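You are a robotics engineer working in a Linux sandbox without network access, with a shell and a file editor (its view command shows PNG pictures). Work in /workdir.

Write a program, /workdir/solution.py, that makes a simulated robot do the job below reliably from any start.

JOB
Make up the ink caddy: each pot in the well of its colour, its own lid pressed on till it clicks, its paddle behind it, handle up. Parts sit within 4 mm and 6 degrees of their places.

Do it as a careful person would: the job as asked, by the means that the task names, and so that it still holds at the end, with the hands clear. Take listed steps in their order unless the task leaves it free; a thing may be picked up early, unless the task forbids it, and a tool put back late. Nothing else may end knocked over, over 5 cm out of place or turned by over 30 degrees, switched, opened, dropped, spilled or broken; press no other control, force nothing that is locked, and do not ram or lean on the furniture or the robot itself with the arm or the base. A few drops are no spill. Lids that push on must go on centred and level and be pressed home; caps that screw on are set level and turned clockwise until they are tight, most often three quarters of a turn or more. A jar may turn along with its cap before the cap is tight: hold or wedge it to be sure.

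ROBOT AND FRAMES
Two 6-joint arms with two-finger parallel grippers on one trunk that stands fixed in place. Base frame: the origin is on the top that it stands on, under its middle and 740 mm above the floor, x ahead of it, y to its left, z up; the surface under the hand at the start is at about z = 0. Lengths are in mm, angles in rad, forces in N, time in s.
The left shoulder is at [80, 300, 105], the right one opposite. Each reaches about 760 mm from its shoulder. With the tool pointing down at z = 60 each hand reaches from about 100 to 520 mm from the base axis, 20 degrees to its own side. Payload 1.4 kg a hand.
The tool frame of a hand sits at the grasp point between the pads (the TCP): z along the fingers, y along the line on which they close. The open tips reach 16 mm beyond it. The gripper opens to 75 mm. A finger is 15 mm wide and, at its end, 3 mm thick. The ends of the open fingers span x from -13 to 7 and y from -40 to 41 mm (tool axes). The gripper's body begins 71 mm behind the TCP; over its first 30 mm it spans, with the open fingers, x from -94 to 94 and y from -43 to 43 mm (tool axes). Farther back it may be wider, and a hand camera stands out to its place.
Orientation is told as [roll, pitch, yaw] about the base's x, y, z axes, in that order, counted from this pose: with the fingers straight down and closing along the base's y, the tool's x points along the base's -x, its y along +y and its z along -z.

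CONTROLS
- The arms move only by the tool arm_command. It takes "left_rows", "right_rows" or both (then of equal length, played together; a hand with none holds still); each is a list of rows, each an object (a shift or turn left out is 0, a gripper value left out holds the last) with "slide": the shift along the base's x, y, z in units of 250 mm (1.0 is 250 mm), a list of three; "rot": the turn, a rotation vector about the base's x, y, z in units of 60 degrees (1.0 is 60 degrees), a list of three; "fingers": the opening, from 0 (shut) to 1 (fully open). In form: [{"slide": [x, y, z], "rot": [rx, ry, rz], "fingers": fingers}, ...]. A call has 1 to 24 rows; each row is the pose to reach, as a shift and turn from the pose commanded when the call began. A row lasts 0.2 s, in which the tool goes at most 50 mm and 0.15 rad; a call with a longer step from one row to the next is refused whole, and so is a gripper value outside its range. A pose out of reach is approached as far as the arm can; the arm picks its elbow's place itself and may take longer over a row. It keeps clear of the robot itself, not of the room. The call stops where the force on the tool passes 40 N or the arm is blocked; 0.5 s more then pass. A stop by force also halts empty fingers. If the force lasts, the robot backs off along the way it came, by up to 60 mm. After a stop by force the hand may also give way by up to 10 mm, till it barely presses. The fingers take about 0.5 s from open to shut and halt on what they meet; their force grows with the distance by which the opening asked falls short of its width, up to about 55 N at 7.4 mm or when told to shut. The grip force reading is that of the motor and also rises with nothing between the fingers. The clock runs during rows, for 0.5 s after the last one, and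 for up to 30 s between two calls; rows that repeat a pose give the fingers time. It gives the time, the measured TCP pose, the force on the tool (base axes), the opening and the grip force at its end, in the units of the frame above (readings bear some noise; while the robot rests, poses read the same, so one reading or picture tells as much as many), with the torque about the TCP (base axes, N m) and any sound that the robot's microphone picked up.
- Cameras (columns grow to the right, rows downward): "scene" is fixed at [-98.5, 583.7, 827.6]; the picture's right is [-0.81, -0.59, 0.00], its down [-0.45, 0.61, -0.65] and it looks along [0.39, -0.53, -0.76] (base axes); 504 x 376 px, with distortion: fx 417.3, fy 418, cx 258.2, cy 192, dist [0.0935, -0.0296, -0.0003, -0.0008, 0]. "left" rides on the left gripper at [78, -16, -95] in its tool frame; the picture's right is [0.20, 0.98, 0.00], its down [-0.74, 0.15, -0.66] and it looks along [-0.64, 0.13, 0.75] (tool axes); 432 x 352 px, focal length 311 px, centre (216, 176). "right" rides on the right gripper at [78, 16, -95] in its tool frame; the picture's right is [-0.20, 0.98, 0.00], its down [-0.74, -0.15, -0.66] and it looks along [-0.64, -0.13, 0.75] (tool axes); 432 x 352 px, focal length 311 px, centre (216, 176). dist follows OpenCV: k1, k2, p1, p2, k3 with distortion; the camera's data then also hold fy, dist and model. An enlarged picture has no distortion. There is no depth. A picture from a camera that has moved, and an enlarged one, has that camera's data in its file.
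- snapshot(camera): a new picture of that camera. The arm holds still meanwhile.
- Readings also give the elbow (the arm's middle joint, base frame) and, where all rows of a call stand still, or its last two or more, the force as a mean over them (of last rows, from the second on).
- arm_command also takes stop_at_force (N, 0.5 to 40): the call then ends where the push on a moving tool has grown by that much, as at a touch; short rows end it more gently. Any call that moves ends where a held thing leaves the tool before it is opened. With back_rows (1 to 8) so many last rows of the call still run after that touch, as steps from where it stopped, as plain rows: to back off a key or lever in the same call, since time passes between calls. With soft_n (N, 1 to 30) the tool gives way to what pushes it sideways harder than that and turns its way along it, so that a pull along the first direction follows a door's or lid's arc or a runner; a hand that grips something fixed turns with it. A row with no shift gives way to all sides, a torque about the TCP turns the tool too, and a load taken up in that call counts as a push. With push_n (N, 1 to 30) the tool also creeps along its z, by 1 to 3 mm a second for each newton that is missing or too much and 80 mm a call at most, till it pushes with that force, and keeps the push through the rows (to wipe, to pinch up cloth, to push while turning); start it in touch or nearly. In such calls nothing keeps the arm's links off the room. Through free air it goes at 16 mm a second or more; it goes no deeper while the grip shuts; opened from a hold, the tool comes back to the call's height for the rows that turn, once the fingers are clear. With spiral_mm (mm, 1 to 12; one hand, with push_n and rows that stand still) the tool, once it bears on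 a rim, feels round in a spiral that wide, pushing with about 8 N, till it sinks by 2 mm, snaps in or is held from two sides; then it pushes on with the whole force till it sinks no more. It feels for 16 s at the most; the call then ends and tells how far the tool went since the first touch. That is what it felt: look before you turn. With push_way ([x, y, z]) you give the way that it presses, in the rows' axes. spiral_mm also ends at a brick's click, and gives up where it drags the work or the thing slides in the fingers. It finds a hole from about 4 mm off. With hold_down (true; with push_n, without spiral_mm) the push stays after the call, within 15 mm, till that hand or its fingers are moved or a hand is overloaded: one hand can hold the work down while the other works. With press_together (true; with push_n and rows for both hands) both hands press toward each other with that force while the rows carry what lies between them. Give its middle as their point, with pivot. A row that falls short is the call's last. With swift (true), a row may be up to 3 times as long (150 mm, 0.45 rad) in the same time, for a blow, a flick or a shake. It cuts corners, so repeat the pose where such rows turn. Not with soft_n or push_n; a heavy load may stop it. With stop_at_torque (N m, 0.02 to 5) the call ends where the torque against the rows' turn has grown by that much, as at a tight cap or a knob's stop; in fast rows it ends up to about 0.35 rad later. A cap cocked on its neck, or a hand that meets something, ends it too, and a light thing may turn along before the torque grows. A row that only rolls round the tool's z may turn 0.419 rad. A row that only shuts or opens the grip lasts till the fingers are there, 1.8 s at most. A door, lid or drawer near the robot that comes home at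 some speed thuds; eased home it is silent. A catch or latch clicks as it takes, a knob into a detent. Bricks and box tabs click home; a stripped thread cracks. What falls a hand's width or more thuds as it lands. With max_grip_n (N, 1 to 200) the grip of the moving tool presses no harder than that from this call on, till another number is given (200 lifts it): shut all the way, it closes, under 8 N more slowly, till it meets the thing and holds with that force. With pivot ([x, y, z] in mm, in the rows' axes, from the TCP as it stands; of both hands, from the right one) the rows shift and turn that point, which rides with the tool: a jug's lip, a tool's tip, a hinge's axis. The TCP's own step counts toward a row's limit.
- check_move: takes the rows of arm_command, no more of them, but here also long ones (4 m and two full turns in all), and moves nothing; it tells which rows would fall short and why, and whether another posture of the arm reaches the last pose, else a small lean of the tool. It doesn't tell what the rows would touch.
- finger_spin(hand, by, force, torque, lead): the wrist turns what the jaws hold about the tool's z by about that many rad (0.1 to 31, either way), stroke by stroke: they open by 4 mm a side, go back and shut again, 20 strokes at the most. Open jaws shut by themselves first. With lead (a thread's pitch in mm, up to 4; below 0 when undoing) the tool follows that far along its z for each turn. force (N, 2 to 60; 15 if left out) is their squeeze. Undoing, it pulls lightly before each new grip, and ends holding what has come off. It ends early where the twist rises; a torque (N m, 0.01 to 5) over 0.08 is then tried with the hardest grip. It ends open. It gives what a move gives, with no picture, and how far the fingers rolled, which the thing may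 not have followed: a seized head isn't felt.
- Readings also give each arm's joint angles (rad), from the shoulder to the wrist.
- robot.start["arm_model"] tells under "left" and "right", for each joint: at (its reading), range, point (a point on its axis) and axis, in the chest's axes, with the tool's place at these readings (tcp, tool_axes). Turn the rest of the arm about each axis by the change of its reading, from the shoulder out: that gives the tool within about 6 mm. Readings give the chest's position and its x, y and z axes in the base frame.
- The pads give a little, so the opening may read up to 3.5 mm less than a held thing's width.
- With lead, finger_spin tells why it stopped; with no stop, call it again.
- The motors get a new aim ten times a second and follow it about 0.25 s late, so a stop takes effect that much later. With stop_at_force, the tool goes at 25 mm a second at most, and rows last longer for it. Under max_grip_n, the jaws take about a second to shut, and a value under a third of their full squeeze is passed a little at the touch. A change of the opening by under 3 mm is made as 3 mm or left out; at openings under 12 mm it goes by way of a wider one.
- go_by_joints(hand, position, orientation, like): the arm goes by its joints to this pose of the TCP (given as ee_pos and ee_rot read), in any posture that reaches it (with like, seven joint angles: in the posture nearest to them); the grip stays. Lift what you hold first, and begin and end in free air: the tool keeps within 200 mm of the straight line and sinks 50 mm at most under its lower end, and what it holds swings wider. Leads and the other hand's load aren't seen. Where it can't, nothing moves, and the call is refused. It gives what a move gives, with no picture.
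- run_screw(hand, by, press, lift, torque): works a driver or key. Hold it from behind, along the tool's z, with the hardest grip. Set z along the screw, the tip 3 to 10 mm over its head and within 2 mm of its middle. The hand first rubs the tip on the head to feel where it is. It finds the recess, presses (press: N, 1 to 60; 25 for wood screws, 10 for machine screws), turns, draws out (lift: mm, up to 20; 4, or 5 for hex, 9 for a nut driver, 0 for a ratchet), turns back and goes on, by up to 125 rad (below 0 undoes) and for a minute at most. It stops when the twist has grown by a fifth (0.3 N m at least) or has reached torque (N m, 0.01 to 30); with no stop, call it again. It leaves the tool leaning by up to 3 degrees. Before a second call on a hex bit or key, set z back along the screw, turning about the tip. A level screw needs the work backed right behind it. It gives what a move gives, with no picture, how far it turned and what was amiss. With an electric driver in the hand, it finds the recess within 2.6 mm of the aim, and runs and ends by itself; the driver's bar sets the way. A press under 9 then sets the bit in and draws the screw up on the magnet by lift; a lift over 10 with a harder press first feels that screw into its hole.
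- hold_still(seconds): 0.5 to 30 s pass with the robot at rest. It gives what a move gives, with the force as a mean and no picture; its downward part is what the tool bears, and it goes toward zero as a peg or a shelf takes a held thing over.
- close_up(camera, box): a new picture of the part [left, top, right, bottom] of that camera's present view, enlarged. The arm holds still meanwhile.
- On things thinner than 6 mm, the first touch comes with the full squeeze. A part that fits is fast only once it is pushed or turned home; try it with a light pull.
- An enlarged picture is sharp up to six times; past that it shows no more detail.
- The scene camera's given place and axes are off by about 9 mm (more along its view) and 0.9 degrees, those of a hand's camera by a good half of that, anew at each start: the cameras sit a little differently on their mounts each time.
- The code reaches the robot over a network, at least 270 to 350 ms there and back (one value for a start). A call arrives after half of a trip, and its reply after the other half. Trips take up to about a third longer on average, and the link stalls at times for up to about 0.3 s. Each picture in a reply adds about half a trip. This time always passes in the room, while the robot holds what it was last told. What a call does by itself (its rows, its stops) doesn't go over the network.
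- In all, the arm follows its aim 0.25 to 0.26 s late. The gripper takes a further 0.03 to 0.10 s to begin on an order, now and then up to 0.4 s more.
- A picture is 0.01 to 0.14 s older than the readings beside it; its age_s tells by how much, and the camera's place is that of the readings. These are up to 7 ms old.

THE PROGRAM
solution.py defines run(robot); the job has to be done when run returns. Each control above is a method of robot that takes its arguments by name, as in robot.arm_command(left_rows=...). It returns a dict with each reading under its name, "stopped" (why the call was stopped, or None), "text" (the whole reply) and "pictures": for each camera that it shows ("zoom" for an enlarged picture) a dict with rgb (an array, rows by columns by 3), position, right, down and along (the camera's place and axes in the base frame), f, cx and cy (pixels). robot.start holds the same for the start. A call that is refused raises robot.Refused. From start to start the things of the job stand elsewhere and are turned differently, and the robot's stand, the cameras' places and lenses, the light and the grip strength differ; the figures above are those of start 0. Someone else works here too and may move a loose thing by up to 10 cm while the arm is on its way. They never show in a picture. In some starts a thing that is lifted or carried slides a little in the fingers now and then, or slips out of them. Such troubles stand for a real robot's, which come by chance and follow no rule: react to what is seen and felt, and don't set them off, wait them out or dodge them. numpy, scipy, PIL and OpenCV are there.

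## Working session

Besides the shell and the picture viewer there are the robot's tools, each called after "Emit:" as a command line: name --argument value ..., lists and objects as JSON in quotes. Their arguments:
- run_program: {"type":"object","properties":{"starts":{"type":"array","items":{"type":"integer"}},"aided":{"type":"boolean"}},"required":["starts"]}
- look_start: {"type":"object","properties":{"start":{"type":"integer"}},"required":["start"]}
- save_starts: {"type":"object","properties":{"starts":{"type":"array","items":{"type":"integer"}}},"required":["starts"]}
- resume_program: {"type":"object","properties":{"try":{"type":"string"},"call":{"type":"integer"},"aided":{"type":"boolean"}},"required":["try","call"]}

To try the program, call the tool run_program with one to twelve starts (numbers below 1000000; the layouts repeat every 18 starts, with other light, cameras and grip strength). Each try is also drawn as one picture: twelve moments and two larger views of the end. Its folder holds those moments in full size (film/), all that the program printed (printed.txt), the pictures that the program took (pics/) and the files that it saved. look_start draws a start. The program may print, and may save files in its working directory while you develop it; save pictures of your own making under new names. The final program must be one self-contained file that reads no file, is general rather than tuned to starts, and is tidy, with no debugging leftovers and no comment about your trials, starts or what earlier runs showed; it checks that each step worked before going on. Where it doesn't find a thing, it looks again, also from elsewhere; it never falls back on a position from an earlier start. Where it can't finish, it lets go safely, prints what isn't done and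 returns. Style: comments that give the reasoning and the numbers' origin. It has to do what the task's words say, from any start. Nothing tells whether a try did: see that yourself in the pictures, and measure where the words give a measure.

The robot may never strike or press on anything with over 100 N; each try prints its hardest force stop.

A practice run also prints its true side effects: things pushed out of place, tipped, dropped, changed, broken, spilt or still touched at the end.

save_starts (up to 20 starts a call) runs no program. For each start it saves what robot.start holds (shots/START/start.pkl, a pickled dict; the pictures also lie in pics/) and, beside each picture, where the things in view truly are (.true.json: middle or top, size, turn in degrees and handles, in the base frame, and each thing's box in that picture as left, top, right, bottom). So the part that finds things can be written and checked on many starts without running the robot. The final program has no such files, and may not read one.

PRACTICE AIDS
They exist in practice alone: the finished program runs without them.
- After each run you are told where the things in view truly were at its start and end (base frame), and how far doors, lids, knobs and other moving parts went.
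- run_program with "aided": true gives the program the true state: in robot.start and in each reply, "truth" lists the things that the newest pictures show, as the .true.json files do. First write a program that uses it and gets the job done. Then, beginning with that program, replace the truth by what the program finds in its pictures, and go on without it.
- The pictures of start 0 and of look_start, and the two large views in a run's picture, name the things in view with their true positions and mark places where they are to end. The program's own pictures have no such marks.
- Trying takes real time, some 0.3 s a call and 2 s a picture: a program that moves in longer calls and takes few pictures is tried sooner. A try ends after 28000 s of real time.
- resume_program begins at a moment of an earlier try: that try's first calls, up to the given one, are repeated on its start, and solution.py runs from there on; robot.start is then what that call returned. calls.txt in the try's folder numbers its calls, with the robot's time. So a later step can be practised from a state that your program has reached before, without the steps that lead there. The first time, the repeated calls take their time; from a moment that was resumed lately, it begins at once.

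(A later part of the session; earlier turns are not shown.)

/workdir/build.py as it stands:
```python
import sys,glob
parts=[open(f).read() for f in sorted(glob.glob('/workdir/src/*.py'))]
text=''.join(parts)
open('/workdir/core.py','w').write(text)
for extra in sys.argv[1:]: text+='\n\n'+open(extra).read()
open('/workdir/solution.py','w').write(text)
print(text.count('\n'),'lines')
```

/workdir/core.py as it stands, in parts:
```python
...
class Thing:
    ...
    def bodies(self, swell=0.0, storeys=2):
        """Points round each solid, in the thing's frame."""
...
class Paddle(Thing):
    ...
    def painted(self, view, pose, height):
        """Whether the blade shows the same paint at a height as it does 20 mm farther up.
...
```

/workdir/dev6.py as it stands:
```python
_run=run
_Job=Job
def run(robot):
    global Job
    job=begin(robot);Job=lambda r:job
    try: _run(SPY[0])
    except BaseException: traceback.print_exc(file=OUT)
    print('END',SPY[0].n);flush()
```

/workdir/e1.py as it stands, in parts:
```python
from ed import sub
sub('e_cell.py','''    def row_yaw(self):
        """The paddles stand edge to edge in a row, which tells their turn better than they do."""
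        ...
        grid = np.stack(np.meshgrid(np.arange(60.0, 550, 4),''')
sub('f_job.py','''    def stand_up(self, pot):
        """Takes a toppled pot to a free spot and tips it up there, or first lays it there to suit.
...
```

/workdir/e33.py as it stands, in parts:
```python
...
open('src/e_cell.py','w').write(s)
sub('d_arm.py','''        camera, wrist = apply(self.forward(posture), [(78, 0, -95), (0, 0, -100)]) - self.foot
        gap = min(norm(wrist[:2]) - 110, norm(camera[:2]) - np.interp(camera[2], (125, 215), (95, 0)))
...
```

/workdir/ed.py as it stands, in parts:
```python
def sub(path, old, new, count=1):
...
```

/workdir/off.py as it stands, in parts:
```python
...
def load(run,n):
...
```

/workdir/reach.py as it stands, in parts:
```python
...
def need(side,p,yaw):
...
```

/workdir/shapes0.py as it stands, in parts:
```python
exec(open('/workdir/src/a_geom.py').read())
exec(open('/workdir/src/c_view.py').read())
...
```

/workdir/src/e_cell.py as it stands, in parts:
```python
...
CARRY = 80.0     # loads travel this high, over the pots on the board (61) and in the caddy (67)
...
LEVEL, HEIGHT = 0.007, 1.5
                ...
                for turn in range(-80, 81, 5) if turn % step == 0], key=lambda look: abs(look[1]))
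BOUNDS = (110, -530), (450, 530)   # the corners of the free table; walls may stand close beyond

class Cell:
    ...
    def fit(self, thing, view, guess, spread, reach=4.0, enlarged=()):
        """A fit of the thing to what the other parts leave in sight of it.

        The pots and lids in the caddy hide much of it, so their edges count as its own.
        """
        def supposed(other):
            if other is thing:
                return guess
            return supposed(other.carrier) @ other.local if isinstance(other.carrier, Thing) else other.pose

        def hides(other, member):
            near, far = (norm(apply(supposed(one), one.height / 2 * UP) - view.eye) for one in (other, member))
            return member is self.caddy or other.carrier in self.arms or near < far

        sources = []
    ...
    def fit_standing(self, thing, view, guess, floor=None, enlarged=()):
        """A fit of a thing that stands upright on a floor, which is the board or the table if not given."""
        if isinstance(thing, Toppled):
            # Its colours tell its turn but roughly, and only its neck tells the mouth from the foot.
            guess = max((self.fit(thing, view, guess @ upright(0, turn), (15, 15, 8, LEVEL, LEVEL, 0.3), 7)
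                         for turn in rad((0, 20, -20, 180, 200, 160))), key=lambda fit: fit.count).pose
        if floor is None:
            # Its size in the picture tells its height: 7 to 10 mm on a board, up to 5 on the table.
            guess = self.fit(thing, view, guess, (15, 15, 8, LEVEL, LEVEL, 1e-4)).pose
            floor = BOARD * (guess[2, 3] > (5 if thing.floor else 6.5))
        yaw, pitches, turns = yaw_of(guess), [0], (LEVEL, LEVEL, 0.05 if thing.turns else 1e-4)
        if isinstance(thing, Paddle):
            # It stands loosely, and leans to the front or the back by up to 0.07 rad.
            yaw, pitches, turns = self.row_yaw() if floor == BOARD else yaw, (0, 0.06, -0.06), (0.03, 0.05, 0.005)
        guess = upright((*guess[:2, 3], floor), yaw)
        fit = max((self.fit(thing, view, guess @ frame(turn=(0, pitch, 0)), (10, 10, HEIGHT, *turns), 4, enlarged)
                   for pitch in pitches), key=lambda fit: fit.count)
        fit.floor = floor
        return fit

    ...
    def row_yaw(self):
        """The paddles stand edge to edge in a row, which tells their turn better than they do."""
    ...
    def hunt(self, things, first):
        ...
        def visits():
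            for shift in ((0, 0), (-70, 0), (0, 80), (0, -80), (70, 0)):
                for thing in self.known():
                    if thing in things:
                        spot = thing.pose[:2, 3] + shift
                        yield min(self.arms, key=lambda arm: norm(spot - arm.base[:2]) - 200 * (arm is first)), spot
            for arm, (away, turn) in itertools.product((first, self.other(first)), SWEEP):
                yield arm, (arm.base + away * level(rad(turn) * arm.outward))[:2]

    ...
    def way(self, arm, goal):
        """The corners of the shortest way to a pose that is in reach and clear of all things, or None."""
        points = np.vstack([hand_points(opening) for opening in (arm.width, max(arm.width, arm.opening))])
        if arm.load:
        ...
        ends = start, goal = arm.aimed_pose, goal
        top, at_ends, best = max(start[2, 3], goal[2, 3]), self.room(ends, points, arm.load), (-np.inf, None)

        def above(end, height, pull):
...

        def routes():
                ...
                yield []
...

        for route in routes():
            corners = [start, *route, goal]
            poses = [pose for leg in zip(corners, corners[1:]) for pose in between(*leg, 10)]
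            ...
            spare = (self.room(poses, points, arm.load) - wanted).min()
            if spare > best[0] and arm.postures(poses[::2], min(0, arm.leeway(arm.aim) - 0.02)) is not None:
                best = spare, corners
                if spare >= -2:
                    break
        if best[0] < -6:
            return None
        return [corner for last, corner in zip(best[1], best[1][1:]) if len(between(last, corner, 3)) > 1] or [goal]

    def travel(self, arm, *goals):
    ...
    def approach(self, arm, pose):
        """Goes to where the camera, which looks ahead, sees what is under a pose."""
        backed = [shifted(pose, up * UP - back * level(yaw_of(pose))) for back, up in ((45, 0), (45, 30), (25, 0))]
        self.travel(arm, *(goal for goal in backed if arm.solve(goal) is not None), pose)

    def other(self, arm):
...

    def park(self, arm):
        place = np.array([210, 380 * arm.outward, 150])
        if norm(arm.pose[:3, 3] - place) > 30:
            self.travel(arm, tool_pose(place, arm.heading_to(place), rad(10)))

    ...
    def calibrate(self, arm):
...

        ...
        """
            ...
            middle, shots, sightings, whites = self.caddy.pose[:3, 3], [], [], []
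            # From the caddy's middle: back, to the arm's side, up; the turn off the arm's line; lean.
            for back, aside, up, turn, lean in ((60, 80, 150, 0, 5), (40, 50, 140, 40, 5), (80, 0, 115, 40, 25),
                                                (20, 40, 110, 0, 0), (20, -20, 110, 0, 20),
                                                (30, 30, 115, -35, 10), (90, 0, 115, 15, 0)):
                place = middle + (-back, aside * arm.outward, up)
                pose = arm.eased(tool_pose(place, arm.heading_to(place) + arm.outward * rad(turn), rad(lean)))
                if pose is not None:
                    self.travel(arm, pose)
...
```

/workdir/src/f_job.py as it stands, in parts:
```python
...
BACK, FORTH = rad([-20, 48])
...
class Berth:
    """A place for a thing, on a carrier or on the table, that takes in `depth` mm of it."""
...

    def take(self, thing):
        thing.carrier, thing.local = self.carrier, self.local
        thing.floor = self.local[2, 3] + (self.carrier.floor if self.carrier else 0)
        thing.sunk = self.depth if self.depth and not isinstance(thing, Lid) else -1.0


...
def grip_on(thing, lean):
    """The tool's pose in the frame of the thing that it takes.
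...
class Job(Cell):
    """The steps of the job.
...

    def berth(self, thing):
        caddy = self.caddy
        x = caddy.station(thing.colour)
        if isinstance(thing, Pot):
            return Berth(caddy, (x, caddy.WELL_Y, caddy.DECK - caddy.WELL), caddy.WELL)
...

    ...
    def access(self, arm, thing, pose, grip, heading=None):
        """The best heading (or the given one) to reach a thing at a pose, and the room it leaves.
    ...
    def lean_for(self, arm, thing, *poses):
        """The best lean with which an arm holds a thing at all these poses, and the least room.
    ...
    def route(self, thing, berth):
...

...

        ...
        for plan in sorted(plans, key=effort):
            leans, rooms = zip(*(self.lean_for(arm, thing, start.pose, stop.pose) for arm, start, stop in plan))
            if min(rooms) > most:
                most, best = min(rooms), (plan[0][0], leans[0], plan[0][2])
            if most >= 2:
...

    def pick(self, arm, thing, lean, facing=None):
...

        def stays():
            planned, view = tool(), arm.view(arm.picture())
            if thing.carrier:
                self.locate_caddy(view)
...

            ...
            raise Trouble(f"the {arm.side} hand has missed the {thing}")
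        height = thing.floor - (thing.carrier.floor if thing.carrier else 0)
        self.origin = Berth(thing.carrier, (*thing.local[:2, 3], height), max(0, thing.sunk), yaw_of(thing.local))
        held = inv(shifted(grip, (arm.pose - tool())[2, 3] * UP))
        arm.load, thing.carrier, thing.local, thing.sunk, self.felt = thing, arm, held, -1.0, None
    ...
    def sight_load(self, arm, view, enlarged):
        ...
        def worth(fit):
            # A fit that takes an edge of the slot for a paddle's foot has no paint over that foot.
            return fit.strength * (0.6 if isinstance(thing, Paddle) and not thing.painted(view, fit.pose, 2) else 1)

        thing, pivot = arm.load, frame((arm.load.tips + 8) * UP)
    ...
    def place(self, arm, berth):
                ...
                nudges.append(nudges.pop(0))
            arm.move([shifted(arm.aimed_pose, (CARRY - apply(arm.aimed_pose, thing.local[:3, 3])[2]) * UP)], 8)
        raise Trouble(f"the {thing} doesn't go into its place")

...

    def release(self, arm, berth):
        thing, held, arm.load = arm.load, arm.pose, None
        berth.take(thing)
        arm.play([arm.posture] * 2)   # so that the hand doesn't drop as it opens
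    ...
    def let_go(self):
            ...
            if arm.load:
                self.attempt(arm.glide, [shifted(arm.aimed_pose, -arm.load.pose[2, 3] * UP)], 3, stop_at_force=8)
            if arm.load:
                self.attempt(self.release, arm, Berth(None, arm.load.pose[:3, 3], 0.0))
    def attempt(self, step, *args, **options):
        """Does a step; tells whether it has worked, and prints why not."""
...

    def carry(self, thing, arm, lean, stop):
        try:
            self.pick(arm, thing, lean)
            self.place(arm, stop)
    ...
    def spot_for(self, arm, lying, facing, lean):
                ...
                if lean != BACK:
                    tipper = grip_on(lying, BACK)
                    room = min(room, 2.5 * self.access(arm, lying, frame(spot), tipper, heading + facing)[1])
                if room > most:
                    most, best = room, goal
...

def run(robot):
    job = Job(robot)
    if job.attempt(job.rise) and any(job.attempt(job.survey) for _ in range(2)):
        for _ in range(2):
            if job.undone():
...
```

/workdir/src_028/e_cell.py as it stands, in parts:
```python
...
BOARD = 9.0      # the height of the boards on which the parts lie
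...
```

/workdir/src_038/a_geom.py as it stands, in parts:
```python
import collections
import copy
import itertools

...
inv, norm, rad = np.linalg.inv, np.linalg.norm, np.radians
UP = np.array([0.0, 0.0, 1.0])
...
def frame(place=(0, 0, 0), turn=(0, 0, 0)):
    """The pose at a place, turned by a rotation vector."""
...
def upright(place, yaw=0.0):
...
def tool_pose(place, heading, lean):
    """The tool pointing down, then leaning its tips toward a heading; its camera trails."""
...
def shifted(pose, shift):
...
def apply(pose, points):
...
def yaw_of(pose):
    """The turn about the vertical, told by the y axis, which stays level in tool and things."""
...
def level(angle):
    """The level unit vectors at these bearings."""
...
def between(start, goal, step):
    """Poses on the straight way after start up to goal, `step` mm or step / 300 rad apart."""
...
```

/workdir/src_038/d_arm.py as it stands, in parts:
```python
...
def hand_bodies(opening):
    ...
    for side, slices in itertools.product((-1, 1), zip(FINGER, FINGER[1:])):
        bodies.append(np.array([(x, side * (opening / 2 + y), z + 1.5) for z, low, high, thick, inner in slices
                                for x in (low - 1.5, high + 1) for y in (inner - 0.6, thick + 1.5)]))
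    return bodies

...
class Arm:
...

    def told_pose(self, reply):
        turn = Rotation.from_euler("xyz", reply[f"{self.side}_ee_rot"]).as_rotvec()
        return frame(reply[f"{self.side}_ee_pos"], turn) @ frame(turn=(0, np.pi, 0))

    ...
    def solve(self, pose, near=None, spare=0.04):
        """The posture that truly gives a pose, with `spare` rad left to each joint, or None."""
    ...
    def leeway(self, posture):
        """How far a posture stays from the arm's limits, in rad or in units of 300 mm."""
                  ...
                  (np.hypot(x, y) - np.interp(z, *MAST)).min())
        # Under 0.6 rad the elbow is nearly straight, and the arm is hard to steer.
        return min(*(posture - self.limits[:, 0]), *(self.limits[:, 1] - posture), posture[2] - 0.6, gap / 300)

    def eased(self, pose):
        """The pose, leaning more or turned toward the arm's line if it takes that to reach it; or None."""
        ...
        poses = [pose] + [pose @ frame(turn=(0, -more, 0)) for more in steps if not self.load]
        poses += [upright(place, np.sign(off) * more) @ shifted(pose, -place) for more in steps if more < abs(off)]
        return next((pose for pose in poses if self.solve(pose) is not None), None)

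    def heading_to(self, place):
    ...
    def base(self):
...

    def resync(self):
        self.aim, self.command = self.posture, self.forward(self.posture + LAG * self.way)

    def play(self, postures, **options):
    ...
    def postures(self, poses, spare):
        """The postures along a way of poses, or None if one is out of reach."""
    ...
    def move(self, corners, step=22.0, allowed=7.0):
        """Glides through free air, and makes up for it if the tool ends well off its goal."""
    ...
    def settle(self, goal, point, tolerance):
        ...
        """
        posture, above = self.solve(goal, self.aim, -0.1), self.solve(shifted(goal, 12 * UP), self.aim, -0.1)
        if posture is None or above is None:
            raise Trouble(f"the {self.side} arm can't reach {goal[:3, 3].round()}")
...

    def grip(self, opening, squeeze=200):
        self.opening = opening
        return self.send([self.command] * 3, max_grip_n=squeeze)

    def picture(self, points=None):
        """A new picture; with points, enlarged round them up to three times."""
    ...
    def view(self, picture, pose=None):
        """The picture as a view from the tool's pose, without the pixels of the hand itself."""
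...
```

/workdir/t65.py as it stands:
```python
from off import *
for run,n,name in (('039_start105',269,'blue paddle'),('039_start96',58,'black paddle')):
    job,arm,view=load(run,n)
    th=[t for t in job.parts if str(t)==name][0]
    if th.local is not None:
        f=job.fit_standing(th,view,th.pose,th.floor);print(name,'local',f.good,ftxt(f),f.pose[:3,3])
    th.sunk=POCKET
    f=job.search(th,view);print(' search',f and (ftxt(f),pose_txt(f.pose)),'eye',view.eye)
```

```bash
cd /workdir && cat > e2.py <<'E'
from ed import sub
sub('a_geom.py','''import collections
import copy
''','''"""Makes up the ink caddy: five pots into their wells, their lids on, their paddles behind them.

The parts fit to within a millimetre, but the arms' readings are off by several degrees. So:

1. Each arm first calibrates itself and its camera on a few views of the caddy.
2. Things are found by their colours, and measured by fitting their known edges to a picture.
3. A load and its place are measured in one and the same picture of the hand's camera, so that what
   is left of the arm's errors cancels. The load goes in only once the two are lined up.
4. After each go a look tells where the part really is, and the next step is planned from that. This
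   also deals with parts that were moved by someone else, have slipped or have toppled.

What one arm can't both fetch and reach with, it leaves on the table or in a free slot for the other.
Lengths are in mm and angles in rad, in the robot's base frame unless another is named.
"""

import collections
import copy
''')
sub('d_arm.py','''        bodies.append(np.array([(x, side * (opening / 2 + y), z + 1.5) for z, low, high, thick, inner in slices
                                for x in''','''        bodies.append(np.array([(x, side * (opening / 2 + y), z + 1.5)
                                for z, low, high, thick, inner in slices
                                for x in''')
sub('d_arm.py','''        return min(*(posture - self.limits[:, 0]), *(self.limits[:, 1] - posture), posture[2] - 0.6, gap / 300)
''','''        low, high = self.limits.T
        return min(*(posture - low), *(high - posture), posture[2] - 0.6, gap / 300)
''')
sub('d_arm.py','''        # Under 0.6 rad the elbow is nearly straight, and the arm is hard to steer.
        low, high = self.limits.T
''','''        low, high = self.limits.T
        # Under 0.6 rad the elbow is nearly straight, and the arm is hard to steer.
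''')
sub('d_arm.py','''        poses += [upright(place, np.sign(off) * more) @ shifted(pose, -place) for more in steps if more < abs(off)]
''','''        poses += [upright(place, np.sign(off) * more) @ shifted(pose, -place)
                  for more in steps if more < abs(off)]
''')
sub('d_arm.py','''        posture, above = self.solve(goal, self.aim, -0.1), self.solve(shifted(goal, 12 * UP), self.aim, -0.1)
''','''        posture, above = (self.solve(shifted(goal, lift * UP), self.aim, -0.1) for lift in (0, 12))
''')
sub('d_arm.py','''    def resync(self):
''','''    def resync(self):
        """Takes the present posture as the one that was asked for."""
''')
sub('d_arm.py','''    def grip(self, opening, squeeze=200):
''','''    def grip(self, opening, squeeze=200):
        """Sets the fingers; three rows give them the time that they need."""
''')
sub('d_arm.py','''    def told_pose(self, reply):
''','''    def told_pose(self, reply):
        """The tool's pose as a reply tells it. Its angles count from the tool pointing down."""
''')
sub('e_cell.py','''            near, far = (norm(apply(supposed(one), one.height / 2 * UP) - view.eye) for one in (other, member))
''','''            near, far = (norm(apply(supposed(one), one.height / 2 * UP) - view.eye)
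                         for one in (other, member))
''')
sub('e_cell.py','''            yaw, pitches, turns = self.row_yaw() if floor == BOARD else yaw, (0, 0.06, -0.06), (0.03, 0.05, 0.005)
        guess = upright((*guess[:2, 3], floor), yaw)
        fit = max((self.fit(thing, view, guess @ frame(turn=(0, pitch, 0)), (10, 10, HEIGHT, *turns), 4, enlarged)
                   for pitch in pitches), key=lambda fit: fit.count)
''','''            pitches, turns = (0, 0.06, -0.06), (0.03, 0.05, 0.005)
            yaw = self.row_yaw() if floor == BOARD else yaw
        guess, spread = upright((*guess[:2, 3], floor), yaw), (10, 10, HEIGHT, *turns)
        fit = max((self.fit(thing, view, guess @ frame(turn=(0, pitch, 0)), spread, 4, enlarged)
                   for pitch in pitches), key=lambda fit: fit.count)
''')
sub('e_cell.py','''                        yield min(self.arms, key=lambda arm: norm(spot - arm.base[:2]) - 200 * (arm is first)), spot
''','''                        # The arm that is at work is spared a change unless it is much farther off.
                        yield min(self.arms,
                                  key=lambda arm: norm(spot - arm.base[:2]) - 200 * (arm is first)), spot
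''')
sub('e_cell.py','''        top, at_ends, best = max(start[2, 3], goal[2, 3]), self.room(ends, points, arm.load), (-np.inf, None)
''','''        top, at_ends = max(start[2, 3], goal[2, 3]), self.room(ends, points, arm.load)
''')
sub('e_cell.py','''        for route in routes():
''','''        most, best = -np.inf, None
        for route in routes():
''')
sub('e_cell.py','''            if spare > best[0] and arm.postures(poses[::2], min(0, arm.leeway(arm.aim) - 0.02)) is not None:
                best = spare, corners
                if spare >= -2:
                    break
        if best[0] < -6:
            return None
        return [corner for last, corner in zip(best[1], best[1][1:]) if len(between(last, corner, 3)) > 1] or [goal]
''','''            if spare > most and arm.postures(poses[::2], min(0, arm.leeway(arm.aim) - 0.02)) is not None:
                most, best = spare, corners
                if spare >= -2:
                    break
        if most < -6:
            return None
        return [corner for last, corner in zip(best, best[1:]) if len(between(last, corner, 3)) > 1] or [goal]
''')
sub('e_cell.py','''        backed = [shifted(pose, up * UP - back * level(yaw_of(pose))) for back, up in ((45, 0), (45, 30), (25, 0))]
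''','''        backed = [shifted(pose, up * UP - back * level(yaw_of(pose)))
                  for back, up in ((45, 0), (45, 30), (25, 0))]
''')
sub('e_cell.py','''            # From the caddy's middle: back, to the arm's side, up; the turn off the arm's line; lean.
            for back, aside, up, turn, lean in ((60, 80, 150, 0, 5), (40, 50, 140, 40, 5), (80, 0, 115, 40, 25),
                                                (20, 40, 110, 0, 0), (20, -20, 110, 0, 20),
                                                (30, 30, 115, -35, 10), (90, 0, 115, 15, 0)):
                place = middle + (-back, aside * arm.outward, up)
                pose = arm.eased(tool_pose(place, arm.heading_to(place) + arm.outward * rad(turn), rad(lean)))
''','''            for back, aside, up, turn, lean in VANTAGES:
                place = middle + (-back, aside * arm.outward, up)
                heading = arm.heading_to(place) + arm.outward * rad(turn)
                pose = arm.eased(tool_pose(place, heading, rad(lean)))
''')
sub('e_cell.py','''BOUNDS = (110,''','''# The views for calibration. From the caddy's middle: back, to the arm's side and up; then, in
# degrees, the turn off the arm's line and the lean.
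VANTAGES = ((60, 80, 150, 0, 5), (40, 50, 140, 40, 5), (80, 0, 115, 40, 25), (20, 40, 110, 0, 0),
            (20, -20, 110, 0, 20), (30, 30, 115, -35, 10), (90, 0, 115, 15, 0))
BOUNDS = (110,''')
sub('e_cell.py','''    def park(self, arm):
''','''    def park(self, arm):
        """Takes an arm to its own side, over the tops of all things and out of the other's way."""
''')
sub('e_cell.py','''        The pots and lids in the caddy hide much of it, so their edges count as its own.
''','''        The pots and lids in the caddy hide much of it, so their edges count as its own. The fit is
        given the `resemblance` of the colours, and whether it is `good` enough to be believed.
''')
sub('e_cell.py','''        """A fit of a thing that stands upright on a floor, which is the board or the table if not given."""
''','''        """A fit of a thing that stands upright on a floor; if none is given, on a board or the table.

        The fit is given that `floor`.
        """
''')
sub('f_job.py','''            leans, rooms = zip(*(self.lean_for(arm, thing, start.pose, stop.pose) for arm, start, stop in plan))
''','''            leans, rooms = zip(*(self.lean_for(arm, thing, start.pose, stop.pose)
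                                 for arm, start, stop in plan))
''')
sub('f_job.py','''        height = thing.floor - (thing.carrier.floor if thing.carrier else 0)
        self.origin = Berth(thing.carrier, (*thing.local[:2, 3], height), max(0, thing.sunk), yaw_of(thing.local))
''','''        place = (*thing.local[:2, 3], thing.floor - (thing.carrier.floor if thing.carrier else 0))
        self.origin = Berth(thing.carrier, place, max(0, thing.sunk), yaw_of(thing.local))
''')
sub('f_job.py','''            return fit.strength * (0.6 if isinstance(thing, Paddle) and not thing.painted(view, fit.pose, 2) else 1)
''','''            bare = isinstance(thing, Paddle) and not thing.painted(view, fit.pose, 2)
            return fit.strength * (0.6 if bare else 1)
''')
sub('f_job.py','''            arm.move([shifted(arm.aimed_pose, (CARRY - apply(arm.aimed_pose, thing.local[:3, 3])[2]) * UP)], 8)
''','''            rise = CARRY - (arm.aimed_pose @ thing.local)[2, 3]
            arm.move([shifted(arm.aimed_pose, rise * UP)], 8)
''')
sub('f_job.py','''                self.attempt(arm.glide, [shifted(arm.aimed_pose, -arm.load.pose[2, 3] * UP)], 3, stop_at_force=8)
''','''                down = shifted(arm.aimed_pose, -arm.load.pose[2, 3] * UP)
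                self.attempt(arm.glide, [down], 3, stop_at_force=8)
''')
sub('f_job.py','''                    tipper = grip_on(lying, BACK)
                    room = min(room, 2.5 * self.access(arm, lying, frame(spot), tipper, heading + facing)[1])
''','''                    _, again = self.access(arm, lying, frame(spot), grip_on(lying, BACK), heading + facing)
                    room = min(room, 2.5 * again)
''')
sub('f_job.py','''    def berth(self, thing):
        caddy = self.caddy
''','''    def berth(self, thing):
        """Where a part belongs. A lid that is home covers 11 mm of its pot's neck."""
        caddy = self.caddy
''')
sub('f_job.py','''    def take(self, thing):
''','''    def take(self, thing):
        """Records that the thing now sits here."""
''')
sub('f_job.py','''    def carry(self, thing, arm, lean, stop):
''','''    def carry(self, thing, arm, lean, stop):
        """Takes a part over one leg of its route."""
''')
sub('f_job.py','''    def release(self, arm, berth):
''','''    def release(self, arm, berth):
        """Opens the fingers just enough, and draws them straight up past the thing's top."""
''')
sub('f_job.py','''        def stays():
''','''        def stays():
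            """Takes a new look; tells whether the planned grip still holds good."""
''')
sub('f_job.py','''def run(robot):
    job = Job(robot)
''','''def run(robot):
    """Does the job, goes over what is left once more, and ends with the hands empty and clear."""
    job = Job(robot)
''')
E
python3 e2.py && python3 build.py && awk 'length>110 {print FILENAME":"FNR": "$0}' src/*.py; export OMP_NUM_THREADS=1; timeout 200 python3 t61.py pot 7 6;  timeout 200 python3 t61.py topple 3 6; python3 t65.py
```

```text
1795 lines
pot 0 of 6
topple 0 of 6
blue paddle local True [32 0.57 r0.37 v0.88] [ 411.9 -413.4    8.2]
 search None eye [ 229.9 -453.3   93.7]
black paddle local True [38 0.59 r0.85 v1.00] [ 385.8 -321.1    8.2]
 search ('[40 0.62 r0.90 v1.00]', '[ 379.9 -319.2    8.5] tilt [-0.6 -0.5] yaw 1.2') eye [ 276.2 -276.6  226.4]
```

```bash
cd /workdir && python3 build.py dev_log.py dev6.py && cat > rep.sh <<'E'
#!/bin/bash
# short report of a batch
for d in runs/$1_*; do echo "## ${d#runs/}: $(grep -vE '^( |==|hunt|calib)' $d/log.txt | sed 's/^the //; s/has met the rim of its place/RIM/' | uniq -c | awk '{$1=($1>1?$1"x":"");print}' | tr '\n' ';' | cut -c1-420)"; done
E
chmod +x rep.sh; ./rep.sh 039
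```

```text
1903 lines
## 039_start100:  black paddle RIM; caddy is made up; END 642;
## 039_start101:  yellow lid isn't seen where it was;2x black paddle RIM; caddy is made up; END 713;
## 039_start102:  black paddle RIM; caddy is made up; END 696;
## 039_start103:  caddy is made up; END 653;
## 039_start104:  white pot has slipped out of the left hand; yellow lid isn't seen where it was; caddy is made up; END 729;
## 039_start105:  right hand was held up on its way to [ 332. -367. 27.]; right hand was held up on its way to [ 331. -367. 27.]; right hand was held up on its way to [ 329. -368. 27.]; blue paddle isn't seen where it was; caddy is made up; END 676;
## 039_start106:  black pot isn't seen where it was; caddy is made up; END 630;
## 039_start107:  caddy is made up; END 634;
## 039_start82:  black pot isn't seen where it was; caddy is made up; END 688;
## 039_start96:  right hand was held up on its way to [ 309. -284. 29.]; arms can't take the black paddle to its place; caddy is made up; END 618;
```

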